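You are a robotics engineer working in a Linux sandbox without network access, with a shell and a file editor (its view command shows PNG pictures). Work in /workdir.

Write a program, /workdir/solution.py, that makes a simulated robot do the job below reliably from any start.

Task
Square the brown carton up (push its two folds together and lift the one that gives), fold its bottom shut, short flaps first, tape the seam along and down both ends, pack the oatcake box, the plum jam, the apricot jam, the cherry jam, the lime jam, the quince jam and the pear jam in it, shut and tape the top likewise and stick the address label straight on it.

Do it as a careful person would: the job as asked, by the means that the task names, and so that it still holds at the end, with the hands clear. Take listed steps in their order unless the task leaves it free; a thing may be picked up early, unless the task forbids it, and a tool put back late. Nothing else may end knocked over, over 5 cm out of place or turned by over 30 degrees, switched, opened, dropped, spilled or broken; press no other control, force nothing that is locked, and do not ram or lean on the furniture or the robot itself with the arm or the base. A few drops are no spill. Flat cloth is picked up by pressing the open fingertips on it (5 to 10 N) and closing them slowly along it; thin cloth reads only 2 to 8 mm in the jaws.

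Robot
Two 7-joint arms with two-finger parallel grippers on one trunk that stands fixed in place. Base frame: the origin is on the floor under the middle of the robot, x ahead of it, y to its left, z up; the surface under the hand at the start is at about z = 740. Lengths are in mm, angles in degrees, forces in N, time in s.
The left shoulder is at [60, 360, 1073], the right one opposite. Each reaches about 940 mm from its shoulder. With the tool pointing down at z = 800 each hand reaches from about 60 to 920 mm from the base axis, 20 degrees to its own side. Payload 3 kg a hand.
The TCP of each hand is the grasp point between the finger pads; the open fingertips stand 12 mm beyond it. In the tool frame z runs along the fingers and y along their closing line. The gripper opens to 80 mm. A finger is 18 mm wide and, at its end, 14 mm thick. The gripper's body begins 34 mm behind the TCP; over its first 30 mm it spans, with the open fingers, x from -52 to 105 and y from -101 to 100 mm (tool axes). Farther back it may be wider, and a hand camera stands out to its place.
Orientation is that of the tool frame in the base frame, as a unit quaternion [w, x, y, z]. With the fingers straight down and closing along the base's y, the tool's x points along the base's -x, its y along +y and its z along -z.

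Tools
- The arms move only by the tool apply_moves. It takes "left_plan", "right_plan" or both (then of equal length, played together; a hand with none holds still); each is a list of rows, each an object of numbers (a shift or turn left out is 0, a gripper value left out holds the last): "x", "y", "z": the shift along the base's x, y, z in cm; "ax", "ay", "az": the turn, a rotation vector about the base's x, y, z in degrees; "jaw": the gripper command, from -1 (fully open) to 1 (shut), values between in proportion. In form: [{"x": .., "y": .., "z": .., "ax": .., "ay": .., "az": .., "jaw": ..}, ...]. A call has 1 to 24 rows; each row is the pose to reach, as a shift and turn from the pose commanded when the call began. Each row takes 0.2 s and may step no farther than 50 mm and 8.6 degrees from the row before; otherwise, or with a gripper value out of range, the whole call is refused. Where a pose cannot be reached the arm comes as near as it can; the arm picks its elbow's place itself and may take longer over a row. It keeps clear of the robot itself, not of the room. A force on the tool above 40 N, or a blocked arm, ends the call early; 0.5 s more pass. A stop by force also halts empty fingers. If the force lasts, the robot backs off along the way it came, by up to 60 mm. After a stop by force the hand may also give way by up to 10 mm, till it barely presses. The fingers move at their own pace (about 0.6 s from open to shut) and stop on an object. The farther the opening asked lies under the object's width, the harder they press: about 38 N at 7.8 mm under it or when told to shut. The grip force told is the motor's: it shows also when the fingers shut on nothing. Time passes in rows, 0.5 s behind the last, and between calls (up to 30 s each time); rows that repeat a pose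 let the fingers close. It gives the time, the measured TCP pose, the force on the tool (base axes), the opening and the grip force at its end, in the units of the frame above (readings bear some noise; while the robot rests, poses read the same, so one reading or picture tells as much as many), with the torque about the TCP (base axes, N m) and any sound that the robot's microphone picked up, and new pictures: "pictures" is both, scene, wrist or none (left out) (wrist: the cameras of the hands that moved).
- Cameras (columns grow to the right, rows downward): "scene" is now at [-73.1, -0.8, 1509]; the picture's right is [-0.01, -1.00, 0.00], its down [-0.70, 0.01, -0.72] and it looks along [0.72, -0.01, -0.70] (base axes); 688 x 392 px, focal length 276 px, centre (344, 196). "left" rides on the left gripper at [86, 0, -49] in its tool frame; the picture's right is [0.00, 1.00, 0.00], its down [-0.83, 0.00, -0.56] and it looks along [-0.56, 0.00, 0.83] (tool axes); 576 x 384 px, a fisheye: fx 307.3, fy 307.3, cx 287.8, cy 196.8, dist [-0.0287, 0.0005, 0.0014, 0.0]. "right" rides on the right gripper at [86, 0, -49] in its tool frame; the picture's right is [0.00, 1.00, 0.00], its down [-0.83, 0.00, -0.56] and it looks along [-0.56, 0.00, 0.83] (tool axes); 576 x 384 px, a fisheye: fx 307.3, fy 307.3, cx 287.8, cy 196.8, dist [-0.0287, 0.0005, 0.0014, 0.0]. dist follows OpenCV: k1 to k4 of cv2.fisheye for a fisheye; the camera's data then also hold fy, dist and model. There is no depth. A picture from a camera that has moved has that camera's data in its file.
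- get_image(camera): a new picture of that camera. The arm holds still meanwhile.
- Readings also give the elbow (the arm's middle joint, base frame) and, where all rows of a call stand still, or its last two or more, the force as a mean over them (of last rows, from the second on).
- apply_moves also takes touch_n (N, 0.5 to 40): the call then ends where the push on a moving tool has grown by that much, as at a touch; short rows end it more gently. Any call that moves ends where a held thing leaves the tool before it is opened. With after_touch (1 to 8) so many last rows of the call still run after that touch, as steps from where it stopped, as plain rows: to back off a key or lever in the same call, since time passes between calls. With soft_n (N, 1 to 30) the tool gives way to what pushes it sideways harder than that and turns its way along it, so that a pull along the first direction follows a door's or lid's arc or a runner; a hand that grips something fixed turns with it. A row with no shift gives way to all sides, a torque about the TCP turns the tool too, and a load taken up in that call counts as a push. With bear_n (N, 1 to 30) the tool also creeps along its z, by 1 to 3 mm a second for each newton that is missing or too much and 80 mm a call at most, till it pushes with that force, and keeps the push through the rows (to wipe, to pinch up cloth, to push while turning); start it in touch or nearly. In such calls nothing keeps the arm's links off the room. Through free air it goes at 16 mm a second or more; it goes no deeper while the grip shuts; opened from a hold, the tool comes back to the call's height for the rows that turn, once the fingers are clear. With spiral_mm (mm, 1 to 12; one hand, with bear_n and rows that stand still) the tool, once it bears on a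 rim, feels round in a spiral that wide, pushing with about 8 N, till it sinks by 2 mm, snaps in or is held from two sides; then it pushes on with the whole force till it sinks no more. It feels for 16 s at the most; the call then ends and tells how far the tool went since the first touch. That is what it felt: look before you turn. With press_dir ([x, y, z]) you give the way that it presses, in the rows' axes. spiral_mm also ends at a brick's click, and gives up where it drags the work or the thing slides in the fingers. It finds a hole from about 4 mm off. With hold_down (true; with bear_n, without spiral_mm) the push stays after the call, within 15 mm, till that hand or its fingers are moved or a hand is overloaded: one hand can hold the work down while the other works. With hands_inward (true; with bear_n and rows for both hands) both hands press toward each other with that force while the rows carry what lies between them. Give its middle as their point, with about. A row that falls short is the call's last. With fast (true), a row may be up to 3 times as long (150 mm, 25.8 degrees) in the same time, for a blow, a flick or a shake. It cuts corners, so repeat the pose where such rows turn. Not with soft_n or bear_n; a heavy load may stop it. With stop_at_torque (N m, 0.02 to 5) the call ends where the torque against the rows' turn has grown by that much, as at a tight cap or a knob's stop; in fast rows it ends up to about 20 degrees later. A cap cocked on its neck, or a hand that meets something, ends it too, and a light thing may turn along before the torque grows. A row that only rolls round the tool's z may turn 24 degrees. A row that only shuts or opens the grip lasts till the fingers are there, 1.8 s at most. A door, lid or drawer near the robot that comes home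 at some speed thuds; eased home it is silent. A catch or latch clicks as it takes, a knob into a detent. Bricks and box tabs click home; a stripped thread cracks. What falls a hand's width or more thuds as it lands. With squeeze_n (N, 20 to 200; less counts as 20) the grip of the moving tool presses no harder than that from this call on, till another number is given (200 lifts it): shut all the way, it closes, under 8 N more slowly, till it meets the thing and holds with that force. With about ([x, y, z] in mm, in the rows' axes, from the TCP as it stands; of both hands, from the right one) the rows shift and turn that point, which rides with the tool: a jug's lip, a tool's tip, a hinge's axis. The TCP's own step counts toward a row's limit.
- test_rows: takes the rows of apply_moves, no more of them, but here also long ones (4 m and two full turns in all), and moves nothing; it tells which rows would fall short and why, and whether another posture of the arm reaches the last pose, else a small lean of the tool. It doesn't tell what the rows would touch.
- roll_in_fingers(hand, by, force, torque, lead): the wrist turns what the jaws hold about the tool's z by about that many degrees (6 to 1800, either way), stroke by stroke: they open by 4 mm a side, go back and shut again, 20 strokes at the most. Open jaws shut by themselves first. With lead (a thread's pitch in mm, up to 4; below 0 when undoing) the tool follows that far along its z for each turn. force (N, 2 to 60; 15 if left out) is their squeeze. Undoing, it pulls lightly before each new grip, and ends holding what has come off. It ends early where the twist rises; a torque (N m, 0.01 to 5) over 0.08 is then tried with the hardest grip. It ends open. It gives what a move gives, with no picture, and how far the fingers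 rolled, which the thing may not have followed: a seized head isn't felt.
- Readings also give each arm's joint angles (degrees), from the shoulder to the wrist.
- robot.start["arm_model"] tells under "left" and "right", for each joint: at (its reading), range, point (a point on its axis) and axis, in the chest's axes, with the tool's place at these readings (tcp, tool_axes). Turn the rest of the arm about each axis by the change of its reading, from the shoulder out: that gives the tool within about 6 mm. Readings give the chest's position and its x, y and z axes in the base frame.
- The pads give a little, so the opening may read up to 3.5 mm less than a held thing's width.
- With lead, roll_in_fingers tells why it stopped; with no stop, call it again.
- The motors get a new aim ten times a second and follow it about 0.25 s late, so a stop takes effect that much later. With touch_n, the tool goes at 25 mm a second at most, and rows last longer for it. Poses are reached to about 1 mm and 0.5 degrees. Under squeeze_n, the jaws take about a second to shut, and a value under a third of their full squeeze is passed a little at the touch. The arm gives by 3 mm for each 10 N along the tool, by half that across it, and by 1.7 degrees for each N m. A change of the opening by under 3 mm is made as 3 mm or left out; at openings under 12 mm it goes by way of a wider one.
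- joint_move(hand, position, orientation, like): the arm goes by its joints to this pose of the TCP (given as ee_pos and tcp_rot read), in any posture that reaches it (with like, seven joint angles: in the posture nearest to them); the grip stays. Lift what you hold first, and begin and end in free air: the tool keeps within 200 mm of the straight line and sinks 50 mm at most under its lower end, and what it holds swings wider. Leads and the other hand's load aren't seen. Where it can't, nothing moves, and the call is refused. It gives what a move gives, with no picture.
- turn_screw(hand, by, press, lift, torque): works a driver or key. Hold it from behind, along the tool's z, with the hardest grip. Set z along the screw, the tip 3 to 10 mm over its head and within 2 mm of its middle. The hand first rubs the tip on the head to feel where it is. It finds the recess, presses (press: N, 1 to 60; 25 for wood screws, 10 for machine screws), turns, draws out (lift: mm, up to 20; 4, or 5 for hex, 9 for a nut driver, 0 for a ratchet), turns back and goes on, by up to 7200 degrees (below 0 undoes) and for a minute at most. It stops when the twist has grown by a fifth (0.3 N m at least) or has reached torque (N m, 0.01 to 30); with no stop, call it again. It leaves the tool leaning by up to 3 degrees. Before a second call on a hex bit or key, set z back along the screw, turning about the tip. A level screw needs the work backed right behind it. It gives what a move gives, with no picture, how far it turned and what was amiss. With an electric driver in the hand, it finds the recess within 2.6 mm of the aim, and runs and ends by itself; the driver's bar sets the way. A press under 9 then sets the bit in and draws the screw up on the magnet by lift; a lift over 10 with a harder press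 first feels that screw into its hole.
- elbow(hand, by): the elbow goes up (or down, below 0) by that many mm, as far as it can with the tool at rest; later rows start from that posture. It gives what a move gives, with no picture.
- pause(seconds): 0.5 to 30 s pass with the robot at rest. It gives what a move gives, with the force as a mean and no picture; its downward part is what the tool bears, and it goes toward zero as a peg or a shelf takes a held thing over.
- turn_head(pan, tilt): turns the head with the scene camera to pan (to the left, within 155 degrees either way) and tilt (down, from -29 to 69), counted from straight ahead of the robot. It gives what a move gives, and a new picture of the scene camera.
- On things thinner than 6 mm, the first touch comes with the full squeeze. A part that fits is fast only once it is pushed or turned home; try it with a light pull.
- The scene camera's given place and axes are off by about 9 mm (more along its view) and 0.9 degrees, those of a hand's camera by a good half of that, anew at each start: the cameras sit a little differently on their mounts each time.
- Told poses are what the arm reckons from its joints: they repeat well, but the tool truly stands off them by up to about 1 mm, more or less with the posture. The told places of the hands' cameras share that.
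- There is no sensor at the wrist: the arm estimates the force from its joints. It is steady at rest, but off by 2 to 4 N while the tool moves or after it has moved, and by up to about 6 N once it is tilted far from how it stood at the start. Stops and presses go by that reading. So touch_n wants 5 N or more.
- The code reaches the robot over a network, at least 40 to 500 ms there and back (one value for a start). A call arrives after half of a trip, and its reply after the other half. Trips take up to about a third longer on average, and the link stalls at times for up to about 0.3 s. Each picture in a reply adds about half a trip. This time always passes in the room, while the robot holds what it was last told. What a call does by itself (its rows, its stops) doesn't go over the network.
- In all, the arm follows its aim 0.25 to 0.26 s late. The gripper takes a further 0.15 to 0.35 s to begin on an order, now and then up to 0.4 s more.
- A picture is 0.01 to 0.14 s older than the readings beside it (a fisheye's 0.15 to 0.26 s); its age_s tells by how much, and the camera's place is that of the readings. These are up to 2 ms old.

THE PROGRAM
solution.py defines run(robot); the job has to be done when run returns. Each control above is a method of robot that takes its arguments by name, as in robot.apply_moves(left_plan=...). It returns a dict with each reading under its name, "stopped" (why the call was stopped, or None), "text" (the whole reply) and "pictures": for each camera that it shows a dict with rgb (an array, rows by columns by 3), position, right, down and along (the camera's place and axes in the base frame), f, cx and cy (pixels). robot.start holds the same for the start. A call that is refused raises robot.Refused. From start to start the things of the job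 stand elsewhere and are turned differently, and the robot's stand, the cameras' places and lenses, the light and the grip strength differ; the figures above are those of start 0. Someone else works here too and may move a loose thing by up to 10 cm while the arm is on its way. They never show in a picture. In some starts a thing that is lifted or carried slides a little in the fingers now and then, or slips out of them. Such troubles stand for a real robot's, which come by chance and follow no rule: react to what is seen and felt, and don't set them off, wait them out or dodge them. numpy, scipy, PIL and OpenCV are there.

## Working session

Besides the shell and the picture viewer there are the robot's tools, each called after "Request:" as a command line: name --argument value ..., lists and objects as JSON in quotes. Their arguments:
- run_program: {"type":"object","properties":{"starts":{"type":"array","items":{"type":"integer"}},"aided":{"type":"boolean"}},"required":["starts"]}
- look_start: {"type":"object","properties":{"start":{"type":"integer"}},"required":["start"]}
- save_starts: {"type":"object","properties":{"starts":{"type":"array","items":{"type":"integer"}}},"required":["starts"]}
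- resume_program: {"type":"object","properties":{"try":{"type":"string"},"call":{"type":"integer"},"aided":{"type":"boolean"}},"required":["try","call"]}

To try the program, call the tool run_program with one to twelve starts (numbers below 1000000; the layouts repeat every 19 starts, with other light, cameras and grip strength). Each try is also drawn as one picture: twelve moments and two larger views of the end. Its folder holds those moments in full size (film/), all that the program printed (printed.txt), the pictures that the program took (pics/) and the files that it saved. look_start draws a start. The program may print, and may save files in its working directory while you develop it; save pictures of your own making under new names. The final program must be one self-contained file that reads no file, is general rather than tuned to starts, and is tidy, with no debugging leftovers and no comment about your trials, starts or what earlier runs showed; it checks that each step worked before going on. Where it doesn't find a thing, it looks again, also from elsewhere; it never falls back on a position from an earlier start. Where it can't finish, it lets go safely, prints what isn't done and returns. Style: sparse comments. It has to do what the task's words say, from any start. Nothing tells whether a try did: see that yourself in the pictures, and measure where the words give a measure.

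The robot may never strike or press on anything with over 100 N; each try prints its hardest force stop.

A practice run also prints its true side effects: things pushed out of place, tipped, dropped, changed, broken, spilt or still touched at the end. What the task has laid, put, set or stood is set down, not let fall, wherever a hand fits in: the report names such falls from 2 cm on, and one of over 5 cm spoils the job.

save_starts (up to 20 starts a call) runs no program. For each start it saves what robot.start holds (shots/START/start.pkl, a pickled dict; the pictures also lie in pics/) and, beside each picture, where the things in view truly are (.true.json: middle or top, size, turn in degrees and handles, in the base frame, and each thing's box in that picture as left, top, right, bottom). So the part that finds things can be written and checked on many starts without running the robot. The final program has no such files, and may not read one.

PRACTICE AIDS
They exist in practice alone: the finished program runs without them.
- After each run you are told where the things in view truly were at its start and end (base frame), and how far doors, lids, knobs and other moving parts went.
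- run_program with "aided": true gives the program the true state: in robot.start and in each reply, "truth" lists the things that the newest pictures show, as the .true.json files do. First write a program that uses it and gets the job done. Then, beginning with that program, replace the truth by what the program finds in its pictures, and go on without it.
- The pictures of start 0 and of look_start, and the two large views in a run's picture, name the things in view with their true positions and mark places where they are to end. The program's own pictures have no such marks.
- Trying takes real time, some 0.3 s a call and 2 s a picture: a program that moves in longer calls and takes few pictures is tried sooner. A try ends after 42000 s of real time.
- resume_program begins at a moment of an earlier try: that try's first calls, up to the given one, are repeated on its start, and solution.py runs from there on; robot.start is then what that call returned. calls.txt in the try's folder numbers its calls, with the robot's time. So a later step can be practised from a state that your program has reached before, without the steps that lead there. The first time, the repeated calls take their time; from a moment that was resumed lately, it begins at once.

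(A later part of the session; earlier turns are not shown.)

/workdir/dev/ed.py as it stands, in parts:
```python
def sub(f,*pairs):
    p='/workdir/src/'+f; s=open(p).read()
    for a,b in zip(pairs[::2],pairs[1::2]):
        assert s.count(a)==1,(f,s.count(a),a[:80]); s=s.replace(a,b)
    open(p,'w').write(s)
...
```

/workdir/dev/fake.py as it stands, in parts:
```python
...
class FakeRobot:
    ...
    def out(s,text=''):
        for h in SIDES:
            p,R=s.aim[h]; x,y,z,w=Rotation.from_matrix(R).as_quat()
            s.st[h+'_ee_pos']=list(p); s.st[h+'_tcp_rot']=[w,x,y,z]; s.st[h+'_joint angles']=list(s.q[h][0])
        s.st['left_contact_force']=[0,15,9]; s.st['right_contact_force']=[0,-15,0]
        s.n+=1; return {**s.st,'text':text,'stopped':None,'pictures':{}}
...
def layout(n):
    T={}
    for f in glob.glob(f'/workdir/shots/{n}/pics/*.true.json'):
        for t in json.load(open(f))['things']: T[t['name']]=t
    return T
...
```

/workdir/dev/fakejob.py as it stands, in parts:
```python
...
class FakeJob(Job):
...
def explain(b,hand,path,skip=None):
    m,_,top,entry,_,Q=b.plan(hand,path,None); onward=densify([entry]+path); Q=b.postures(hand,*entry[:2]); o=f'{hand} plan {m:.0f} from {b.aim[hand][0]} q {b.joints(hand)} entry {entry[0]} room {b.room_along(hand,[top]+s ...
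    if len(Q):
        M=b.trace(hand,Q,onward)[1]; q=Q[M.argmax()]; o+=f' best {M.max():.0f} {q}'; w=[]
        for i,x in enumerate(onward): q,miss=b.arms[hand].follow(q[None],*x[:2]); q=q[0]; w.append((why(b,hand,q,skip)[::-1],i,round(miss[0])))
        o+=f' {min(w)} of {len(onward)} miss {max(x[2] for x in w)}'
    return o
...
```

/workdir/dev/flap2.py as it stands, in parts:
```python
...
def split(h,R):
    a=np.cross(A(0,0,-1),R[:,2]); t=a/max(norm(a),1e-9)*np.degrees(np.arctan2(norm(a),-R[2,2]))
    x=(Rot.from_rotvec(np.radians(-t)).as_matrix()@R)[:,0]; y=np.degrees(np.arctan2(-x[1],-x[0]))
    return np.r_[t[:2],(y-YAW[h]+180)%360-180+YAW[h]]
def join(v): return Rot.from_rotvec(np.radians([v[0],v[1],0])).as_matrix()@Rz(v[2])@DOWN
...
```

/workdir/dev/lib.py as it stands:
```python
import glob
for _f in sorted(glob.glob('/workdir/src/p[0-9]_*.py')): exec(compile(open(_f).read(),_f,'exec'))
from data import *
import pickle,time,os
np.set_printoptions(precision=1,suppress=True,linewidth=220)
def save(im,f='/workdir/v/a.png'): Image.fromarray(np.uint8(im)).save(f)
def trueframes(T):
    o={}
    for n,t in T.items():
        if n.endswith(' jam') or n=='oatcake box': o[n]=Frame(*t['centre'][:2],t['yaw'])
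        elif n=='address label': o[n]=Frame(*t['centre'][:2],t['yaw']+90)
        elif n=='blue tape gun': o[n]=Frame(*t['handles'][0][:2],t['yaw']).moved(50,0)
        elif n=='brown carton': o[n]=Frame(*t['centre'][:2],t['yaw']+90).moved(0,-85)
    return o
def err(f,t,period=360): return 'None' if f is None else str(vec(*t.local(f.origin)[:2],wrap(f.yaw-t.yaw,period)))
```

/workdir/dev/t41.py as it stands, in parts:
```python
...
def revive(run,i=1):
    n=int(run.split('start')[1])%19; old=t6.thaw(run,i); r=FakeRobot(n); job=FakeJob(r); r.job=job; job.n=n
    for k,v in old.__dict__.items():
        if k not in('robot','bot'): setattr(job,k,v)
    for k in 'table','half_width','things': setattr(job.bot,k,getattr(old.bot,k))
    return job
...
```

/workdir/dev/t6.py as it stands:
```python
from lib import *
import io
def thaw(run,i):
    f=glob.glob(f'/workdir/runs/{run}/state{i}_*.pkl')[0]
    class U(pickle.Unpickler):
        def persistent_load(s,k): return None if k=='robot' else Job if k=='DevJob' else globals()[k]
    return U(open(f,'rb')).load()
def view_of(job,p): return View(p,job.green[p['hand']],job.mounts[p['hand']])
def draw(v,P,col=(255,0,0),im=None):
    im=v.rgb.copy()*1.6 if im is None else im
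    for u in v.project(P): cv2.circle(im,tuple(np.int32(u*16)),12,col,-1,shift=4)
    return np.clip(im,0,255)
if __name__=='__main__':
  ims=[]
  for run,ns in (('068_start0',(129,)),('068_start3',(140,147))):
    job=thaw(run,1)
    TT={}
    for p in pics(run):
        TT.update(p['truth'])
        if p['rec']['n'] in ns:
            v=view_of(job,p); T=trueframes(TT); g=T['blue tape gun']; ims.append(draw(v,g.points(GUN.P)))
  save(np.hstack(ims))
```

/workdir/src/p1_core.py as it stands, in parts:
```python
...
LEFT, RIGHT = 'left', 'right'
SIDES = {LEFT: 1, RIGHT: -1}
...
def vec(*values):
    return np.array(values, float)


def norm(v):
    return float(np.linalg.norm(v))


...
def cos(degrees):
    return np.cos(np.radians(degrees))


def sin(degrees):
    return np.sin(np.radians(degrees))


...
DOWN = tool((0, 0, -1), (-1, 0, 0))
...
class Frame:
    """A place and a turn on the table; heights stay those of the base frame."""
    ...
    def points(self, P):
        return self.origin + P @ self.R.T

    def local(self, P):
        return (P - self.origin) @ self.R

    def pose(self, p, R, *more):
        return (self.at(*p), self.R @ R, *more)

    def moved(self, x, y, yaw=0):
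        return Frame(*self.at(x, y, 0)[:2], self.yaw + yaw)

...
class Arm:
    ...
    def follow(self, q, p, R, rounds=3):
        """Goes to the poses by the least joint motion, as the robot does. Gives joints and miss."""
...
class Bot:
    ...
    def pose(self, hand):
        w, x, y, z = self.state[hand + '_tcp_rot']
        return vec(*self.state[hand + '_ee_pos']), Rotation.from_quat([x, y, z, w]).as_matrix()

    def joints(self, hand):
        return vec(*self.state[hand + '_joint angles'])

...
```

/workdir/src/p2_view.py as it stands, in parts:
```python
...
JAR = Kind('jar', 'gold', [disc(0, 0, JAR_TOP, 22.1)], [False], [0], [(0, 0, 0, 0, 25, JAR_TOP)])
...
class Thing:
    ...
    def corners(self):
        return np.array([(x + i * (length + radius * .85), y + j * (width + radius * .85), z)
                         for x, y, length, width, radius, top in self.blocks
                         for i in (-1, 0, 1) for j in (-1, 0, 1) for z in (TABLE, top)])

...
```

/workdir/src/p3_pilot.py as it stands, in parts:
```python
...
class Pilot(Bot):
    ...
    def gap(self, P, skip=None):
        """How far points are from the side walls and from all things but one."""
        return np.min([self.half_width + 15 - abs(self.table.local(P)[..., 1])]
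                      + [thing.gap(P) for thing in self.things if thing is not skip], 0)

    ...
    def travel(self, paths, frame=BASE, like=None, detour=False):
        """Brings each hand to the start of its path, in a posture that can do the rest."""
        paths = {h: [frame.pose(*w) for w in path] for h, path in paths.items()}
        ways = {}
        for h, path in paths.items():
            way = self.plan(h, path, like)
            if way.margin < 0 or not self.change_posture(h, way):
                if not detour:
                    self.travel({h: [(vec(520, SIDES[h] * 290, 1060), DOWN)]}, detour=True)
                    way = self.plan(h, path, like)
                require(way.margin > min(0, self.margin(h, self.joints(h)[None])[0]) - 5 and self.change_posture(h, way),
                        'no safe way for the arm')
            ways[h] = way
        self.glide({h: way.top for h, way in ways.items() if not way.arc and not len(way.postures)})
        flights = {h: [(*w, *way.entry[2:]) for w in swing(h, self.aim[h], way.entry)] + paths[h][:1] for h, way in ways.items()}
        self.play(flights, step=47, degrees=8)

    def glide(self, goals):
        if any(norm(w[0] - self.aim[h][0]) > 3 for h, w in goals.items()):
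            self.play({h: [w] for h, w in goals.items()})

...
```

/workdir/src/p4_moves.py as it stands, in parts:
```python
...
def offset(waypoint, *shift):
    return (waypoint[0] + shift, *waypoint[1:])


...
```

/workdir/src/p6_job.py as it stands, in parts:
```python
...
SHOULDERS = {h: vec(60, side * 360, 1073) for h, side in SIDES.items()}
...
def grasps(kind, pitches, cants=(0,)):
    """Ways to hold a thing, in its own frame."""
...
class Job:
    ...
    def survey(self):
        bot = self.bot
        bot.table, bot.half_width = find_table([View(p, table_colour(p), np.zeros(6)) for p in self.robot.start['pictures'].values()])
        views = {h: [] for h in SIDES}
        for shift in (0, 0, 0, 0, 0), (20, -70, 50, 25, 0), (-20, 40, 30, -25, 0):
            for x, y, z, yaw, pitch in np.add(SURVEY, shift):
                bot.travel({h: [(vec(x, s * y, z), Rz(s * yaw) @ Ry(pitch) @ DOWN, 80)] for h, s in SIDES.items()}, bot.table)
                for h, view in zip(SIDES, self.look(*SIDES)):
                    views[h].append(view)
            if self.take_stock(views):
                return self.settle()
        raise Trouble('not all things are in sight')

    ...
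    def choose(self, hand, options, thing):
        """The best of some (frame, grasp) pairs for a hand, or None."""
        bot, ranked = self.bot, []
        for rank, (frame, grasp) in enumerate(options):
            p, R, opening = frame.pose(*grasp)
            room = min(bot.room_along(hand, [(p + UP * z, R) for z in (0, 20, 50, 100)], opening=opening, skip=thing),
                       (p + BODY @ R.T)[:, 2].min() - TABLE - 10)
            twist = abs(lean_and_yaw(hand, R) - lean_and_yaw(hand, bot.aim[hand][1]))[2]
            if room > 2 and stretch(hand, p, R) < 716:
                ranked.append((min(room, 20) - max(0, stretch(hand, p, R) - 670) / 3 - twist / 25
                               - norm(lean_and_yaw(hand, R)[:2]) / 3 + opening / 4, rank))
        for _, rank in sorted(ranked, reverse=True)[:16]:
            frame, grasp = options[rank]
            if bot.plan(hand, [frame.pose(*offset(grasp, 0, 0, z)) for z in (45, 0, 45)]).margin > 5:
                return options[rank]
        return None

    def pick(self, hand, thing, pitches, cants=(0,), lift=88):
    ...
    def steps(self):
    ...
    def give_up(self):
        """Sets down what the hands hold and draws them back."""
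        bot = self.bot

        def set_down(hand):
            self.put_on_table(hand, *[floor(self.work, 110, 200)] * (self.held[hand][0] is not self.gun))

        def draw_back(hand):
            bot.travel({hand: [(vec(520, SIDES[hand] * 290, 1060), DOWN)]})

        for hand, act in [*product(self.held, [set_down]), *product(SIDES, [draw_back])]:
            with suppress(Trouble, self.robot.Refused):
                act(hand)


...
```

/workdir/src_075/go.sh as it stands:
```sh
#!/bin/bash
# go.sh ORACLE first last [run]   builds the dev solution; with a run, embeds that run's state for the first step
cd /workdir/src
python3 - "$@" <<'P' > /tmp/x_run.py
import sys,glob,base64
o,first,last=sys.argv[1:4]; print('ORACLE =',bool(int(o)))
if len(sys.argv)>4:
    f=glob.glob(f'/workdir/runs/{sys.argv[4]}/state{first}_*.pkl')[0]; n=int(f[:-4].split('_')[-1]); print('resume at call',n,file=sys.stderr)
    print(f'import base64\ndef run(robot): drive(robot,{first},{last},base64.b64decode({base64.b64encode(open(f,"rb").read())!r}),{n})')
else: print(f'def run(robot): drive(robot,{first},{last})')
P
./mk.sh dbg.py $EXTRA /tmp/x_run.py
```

View /workdir/v/a.png

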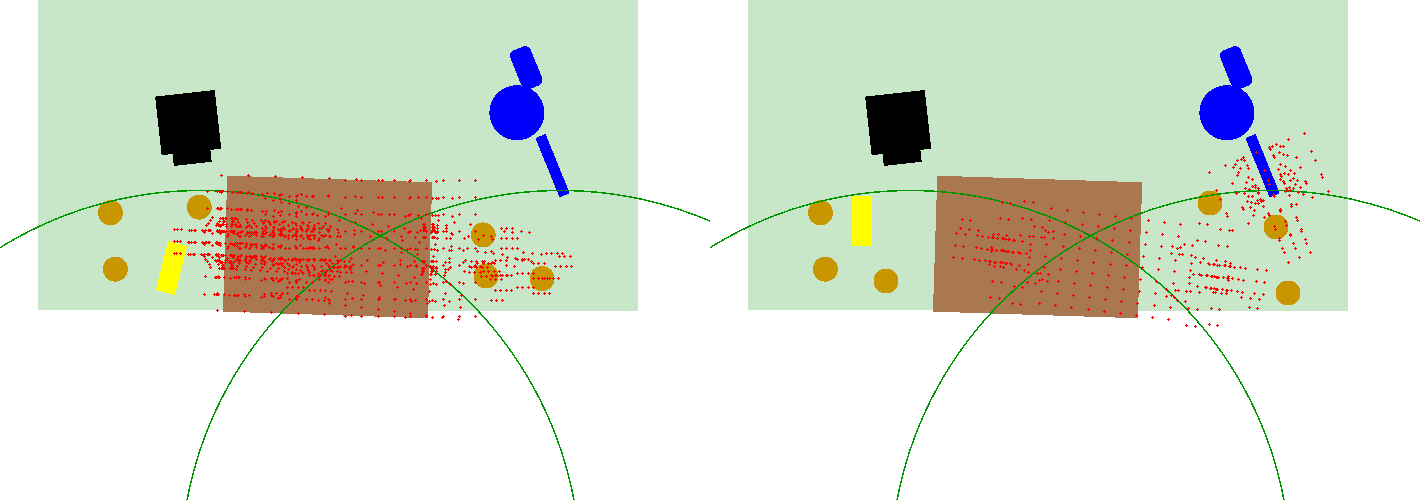

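```bash
cd /workdir/dev; python3 lg.py 082_start30 56 73 | cut -c1-200; cat > t42.py <<'P'
from t41 import *
def setstate(job,run,n):
    rec=[r for r in map(json.loads,open(f'/workdir/runs/{run}/log.jsonl')) if r['n']==n and 'left_ee_pos' in r][0]
    r=job.robot
    for h in SIDES:
        w,x,y,z=rec[h+'_tcp_rot']; r.aim[h]=vec(*rec[h+'_ee_pos']),Rotation.from_quat([x,y,z,w]).as_matrix(); r.q[h]=vec(*rec[h+'_joint angles'])[None]; job.bot.aim[h]=r.aim[h]
    job.bot.state=r.out()
def place(job,**k):
    for name,p in k.items():
        t=next(t for t in job.bot.things if t.name.startswith(name)); t.frame=Frame(*p[:2],p[2] if len(p)>2 else t.frame.yaw)
    return t
if __name__=='__main__':
    job=revive('082_start30'); setstate(job,'082_start30',73); pear=place(job,lime=(615,-395),quince=(748,-371),oat=(759,457,0),cherry=(639,409),pear=(731,-205))
    bot=job.bot; hand=RIGHT; print(bot.joints(hand),bot.aim[hand][0])
    c=job.choose(hand,[(pear.frame,g) for g in grasps(JAR,(0,15,-15,30,-30,42,-42,-52))],pear); print(c)
    print(explain(bot,hand,[pear.frame.pose(*offset(grasps(JAR,[0])[0],0,0,z)) for z in (45,0,45)]))
    print(why(bot,hand,bot.joints(hand),None))
P
python3 t42.py
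```

```text
56 joint travel:737>change_posture:757>reposture:291 l[614 469 894]F[1 -1 1]w62 r[615 -395 889]F[-1 2 0]w50 
57 apply put:1296>travel:746>play:237 l[614 469 894]F[1 -1 1]w62 r[615 -395 889]F[-1 2 0]w50 
58 apply put:1299>feel:273>play:237 l[614 469 894]F[0 0 0]w62 r[615 -395 801]F[0 1 2]w50 row 19 (right hand): changed by as much as was asked
59 apply let_go:1308>grip:267>play:237 l[614 469 894]F[0 0 0]w62 r[615 -395 801]F[0 1 2]w64 
60 apply let_go:1311>shift:263>play:237 l[614 469 894]F[0 1 1]w62 r[615 -395 831]F[0 1 0]w64 
61 apply let_go:1312>shift:263>play:237 l[614 469 894]F[0 0 -1]w62 r[614 -395 894]F[-1 1 2]w64 
62 apply pick:1269>travel:746>play:237 l[614 469 894]F[0 0 1]w62 r[643 -323 845]F[1 0 1]w80 
63 pause errand:1403>pick:1271>look:1158 l[614 469 894]F[0 0 1]w62 r[643 -323 846]F[1 0 1]w80 
64 get_i errand:1403>pick:1271>look:1159  
64 refind quince jam True moved 0.1 err [0.9 0.3 0. ]
65 apply errand:1403>pick:1279>play:237 l[614 469 894]F[0 0 0]w62 r[643 -323 831]F[0 1 1]w80 
66 apply pick:1280>feel:273>play:237 l[614 469 894]F[1 0 0]w62 r[643 -324 801]F[0 2 1]w80 
67 apply pick:1280>grip:267>play:237 l[614 469 894]F[1 0 0]w62 r[644 -324 801]F[0 2 1]w50 
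68 apply pick:1286>shift:263>play:237 l[615 469 894]F[1 0 0]w62 r[644 -323 889]F[0 2 -2]w50 
69 apply put:1296>travel:746>play:237 l[614 469 894]F[0 -1 0]w62 r[747 -372 888]F[0 2 -1]w50 
70 apply put:1299>feel:273>play:237 l[614 469 894]F[0 -1 0]w62 r[747 -372 800]F[0 2 1]w50 row 19 (right hand): changed by as much as was asked
71 apply let_go:1308>grip:267>play:237 l[614 469 894]F[0 -1 0]w62 r[747 -372 800]F[0 2 3]w64 
72 apply let_go:1311>shift:263>play:237 l[614 469 894]F[0 -1 0]w62 r[746 -372 831]F[1 1 2]w64 
73 apply let_go:1312>shift:263>play:237 l[615 469 894]F[0 -1 1]w62 r[746 -371 893]F[0 2 0]w64 
73 FAIL <lambda>:1745>make_room:1417>require:30 Trouble('the pear jam is out of reach')
[ -16.1   36.9   17.8   94.1  -13.4   51.1 -202.8] [ 746.  -371.4  893.1]
None
right plan 3 from [ 746.  -371.4  893.1] q [ -16.1   36.9   17.8   94.1  -13.4   51.1 -202.8] entry [ 731. -205.  906.] room 57 n=101 best 148 [ 32.5  37.2 -23.4  93.   17.4  53.4   2.9] ((148, 'trunk'), 0, 0) of 5 miss 0
('wall', -7)
```

```bash
cd /workdir/dev; python3 lg.py '0[78]' 'REFIND .* moved (\d\d|\d\d\d)\.' | grep -B1 REFIND | grep -v '^--' | paste - - | cut -c1-110 | head -60; python3 - <<'P'
from fake import *
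for n in range(19):
    T={}
    for m in [int(x) for x in os.listdir('/workdir/shots') if int(x)%19==n]: T.update(layout(m))
    F=trueframes(T)
    print(n,sorted([round(min(norm((f.origin-SHOULDERS[h])[:2]) for h in SIDES)) for k,f in F.items() if 'jam' in k or 'oat' in k])[::-1],'label',round(norm((F['address label'].origin-SHOULDERS[LEFT])[:2])) if 'address label' in F else None)
P
```

```text
== 070_start13	44 REFIND pear jam True moved 52.8 err [-0.4  1.3  0. ]
== 071_start0	17 REFIND oatcake box True moved 56.5 err [-19.7 -36.8  -0.1]
19 REFIND oatcake box True moved 41.3 err [-0.1 -0.4 -0.5]	== 072_start0
31 REFIND apricot jam True moved 72.7 err [ 0.5 -0.8  0. ]	== 072_start11
448 REFIND tape gun True moved 102.0 err [102.9   3.1   0.5]	== 072_start3
132 REFIND tape gun True moved 15.9 err [16.1  0.6  0.5]	136 REFIND tape gun True moved 16.0 err [0.1 0.5 0.7]
== 075_start10	26 REFIND oatcake box True moved 94.2 err [-0.2 -0.5 -0.2]
400 REFIND quince jam True moved 12.2 err [ 1.1 -1.   0. ]	== 075_start15
64 REFIND quince jam True moved 54.0 err [-2.6 -0.7  0. ]	== 075_start8
435 REFIND tape gun True moved 46.8 err [-0.2  0.3  0. ]	449 REFIND tape gun True moved 13.2 err [-0.3 -0.7 -0
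== 081_start17	27 REFIND plum jam True moved 66.3 err [-0.4 -0.1  0. ]
== 082_start12	25 REFIND plum jam True moved 63.6 err [-0.7  1.   0. ]
== 082_start16	435 REFIND tape gun True moved 29.6 err [-0.4 -1.5 -0.1]
== 082_start20	45 REFIND cherry jam True moved 24.6 err [ 0.3 -0.5  0. ]
== 082_start26	188 REFIND tape gun True moved 17.2 err [ 1.2  0.5 -0.2]
== 082_start30	35 REFIND cherry jam True moved 83.1 err [0.8 1.3 0. ]
0 [705, 668, 634, 570, 543, 539, 519] label 788
1 [704, 697, 635, 634, 560, 531, 516] label 788
2 [702, 683, 647, 634, 545, 543, 531] label 788
3 [734, 733, 633, 628, 571, 543, 539] label 885
4 [745, 701, 582, 578, 550, 550, 491] label 766
5 [817, 687, 680, 450, 375, 351, 274] label 537
6 [721, 710, 634, 623, 552, 546, 504] label 788
7 [739, 694, 592, 576, 562, 557, 549] label 835
8 [662, 661, 660, 653, 538, 534, 532] label 786
9 [638, 634, 605, 558, 550, 521, 500] label 788
10 [759, 671, 634, 583, 541, 536, 510] label 788
11 [738, 727, 690, 627, 609, 609, 585] label 871
12 [868, 748, 699, 634, 504, 500, 499] label 788
13 [900, 723, 710, 657, 576, 569, 529] label 817
14 [666, 661, 605, 569, 567, 541, 522] label 806
15 [726, 723, 689, 614, 605, 605, 605] label 884
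16 [873, 626, 617, 568, 517, 505, 496] label 788
17 [675, 664, 646, 575, 558, 557, 555] label 857
18 [762, 683, 627, 557, 550, 537, 527] label 790
```

```bash
cd /workdir/dev; cat > e.py <<'P'
from ed import *
sub('p3_pilot.py','''                    self.travel({h: [(vec(520, SIDES[h] * 290, 1060), DOWN)]}, detour=True)
''','''                    self.draw_back(h)
''','''    def glide(self, goals):
''','''    def draw_back(self, hand):
        self.travel({hand: [(vec(520, SIDES[hand] * 290, 1060), DOWN)]}, detour=True)

    def glide(self, goals):
''')
sub('p6_job.py','''        for _, rank in sorted(ranked, reverse=True)[:16]:
            frame, grasp = options[rank]
            if bot.plan(hand, [frame.pose(*offset(grasp, 0, 0, z)) for z in (45, 0, 45)]).margin > 5:
                return options[rank]
        return None
''','''        best = [options[rank] for _, rank in sorted(ranked, reverse=True)[:16]]
        for first_try in True, False:
            for frame, grasp in best:
                if bot.plan(hand, [frame.pose(*offset(grasp, 0, 0, z)) for z in (45, 0, 45)]).margin > 5:
                    return frame, grasp
            if best and first_try:
                bot.draw_back(hand)
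        return None
''','''        def draw_back(hand):
            bot.travel({hand: [(vec(520, SIDES[hand] * 290, 1060), DOWN)]})

''','','''product(SIDES, [draw_back])''','''product(SIDES, [self.bot.draw_back])''','''        bot = self.bot

        def set_down(hand):''','''        def set_down(hand):''')
P
python3 e.py; cat > mc.py <<'P'
# Monte Carlo dry runs: mc.py first_seed count [layouts]
from fake import *
class NoisyRobot(FakeRobot):
    def apply_moves(s,left_plan=None,right_plan=None,**o):
        for h,plan in ((LEFT,left_plan),(RIGHT,right_plan)):
            if plan and len(plan)>4 and max(abs(plan[-1][k]) for k in 'xyz')>8:
                q=s.q[h].copy(); q[0,2]+=s.rng.normal()*4; q2,miss=s.arms[h].follow(q,*s.aim[h],6)
                if miss[0]<.5: s.q[h]=q2
        return FakeRobot.apply_moves(s,left_plan,right_plan,**o)
class NoisyJob(FakeJob):
    def settle(s):
        rng=s.robot.rng; b=s.bot
        for t in b.things: t.frame=t.frame.moved(*rng.normal(size=2)*1.2,rng.normal()*.5)
        b.table=b.table.moved(*rng.normal(size=2)*3,rng.normal()*.4); b.half_width+=rng.normal()*2
        s.victim=s.goods[rng.integers(7)] if rng.random()<.8 else None; s.what=''
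        Job.settle(s)
    def refind(s,thing,*a):
        if thing is s.victim:
            s.victim=None; rng=s.robot.rng; b=s.bot
            for _ in range(30):
                a=rng.uniform(0,360); d=rng.uniform(30,100); f=Frame(thing.frame.x+d*cos(a),thing.frame.y+d*sin(a),thing.frame.yaw+rng.normal()*15)
                P=f.points(thing.corners()[::2])
                if b.gap(P,thing).min()>12 and b.table.local(P)[:,0].min()>10:
                    s.what=f'{thing.name} {thing.frame.x:.0f} {thing.frame.y:.0f} {f.x:.0f} {f.y:.0f} {f.yaw:.0f}'; thing.frame=f; break
        return FakeJob.refind(s,thing)
LAY=[n for n in range(19) if n!=5]
def make(seed,n):
    r=NoisyRobot(n); r.rng=np.random.default_rng(seed); job=NoisyJob(r); r.job=job; job.n=n; return r,job
def one(a):
    seed,n=a; r,job=make(seed,n); res=[]
    for i,(name,step) in enumerate(job.steps()):
        try: step()
        except Exception as e:
            res.append(f"FAIL {name} {'>'.join(f'{x.name}:{x.lineno}' for x in traceback.extract_tb(e.__traceback__)[1:] if 'p6' in x.filename)} {e}"); break
    seen={}
    for w in [w for w in r.warn if not(w.startswith('hands') and int(w.split()[1])>=5) and not w.startswith(('CHOOSE','elbow')) and not(w.startswith('links') and int(w.split()[1])>-12)]: seen.setdefault(' '.join(x for x in w.split() if not x.lstrip('-').isdigit()),w)
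    return f"{seed} L{n}: t={r.t:.0f} jm={getattr(r,'jm',0)} moved={getattr(job,'puts',0)} [{job.what}] "+'\n    '.join(res+list(seen.values())[:4])
if __name__=='__main__':
    from multiprocessing import Pool
    a,c=map(int,sys.argv[1:3]); lay=list(map(int,sys.argv[3:])) or LAY
    with Pool(2) as p:
        for o in p.imap(one,[(s,lay[s%len(lay)]) for s in range(a,a+c)]): print(o,flush=True)
P
OMP_NUM_THREADS=1 nohup python3 mc.py 0 108 > /tmp/mc1.out 2>&1 &
cd ../src; ./go.sh 0 0 99
```

```text
(no output)
```

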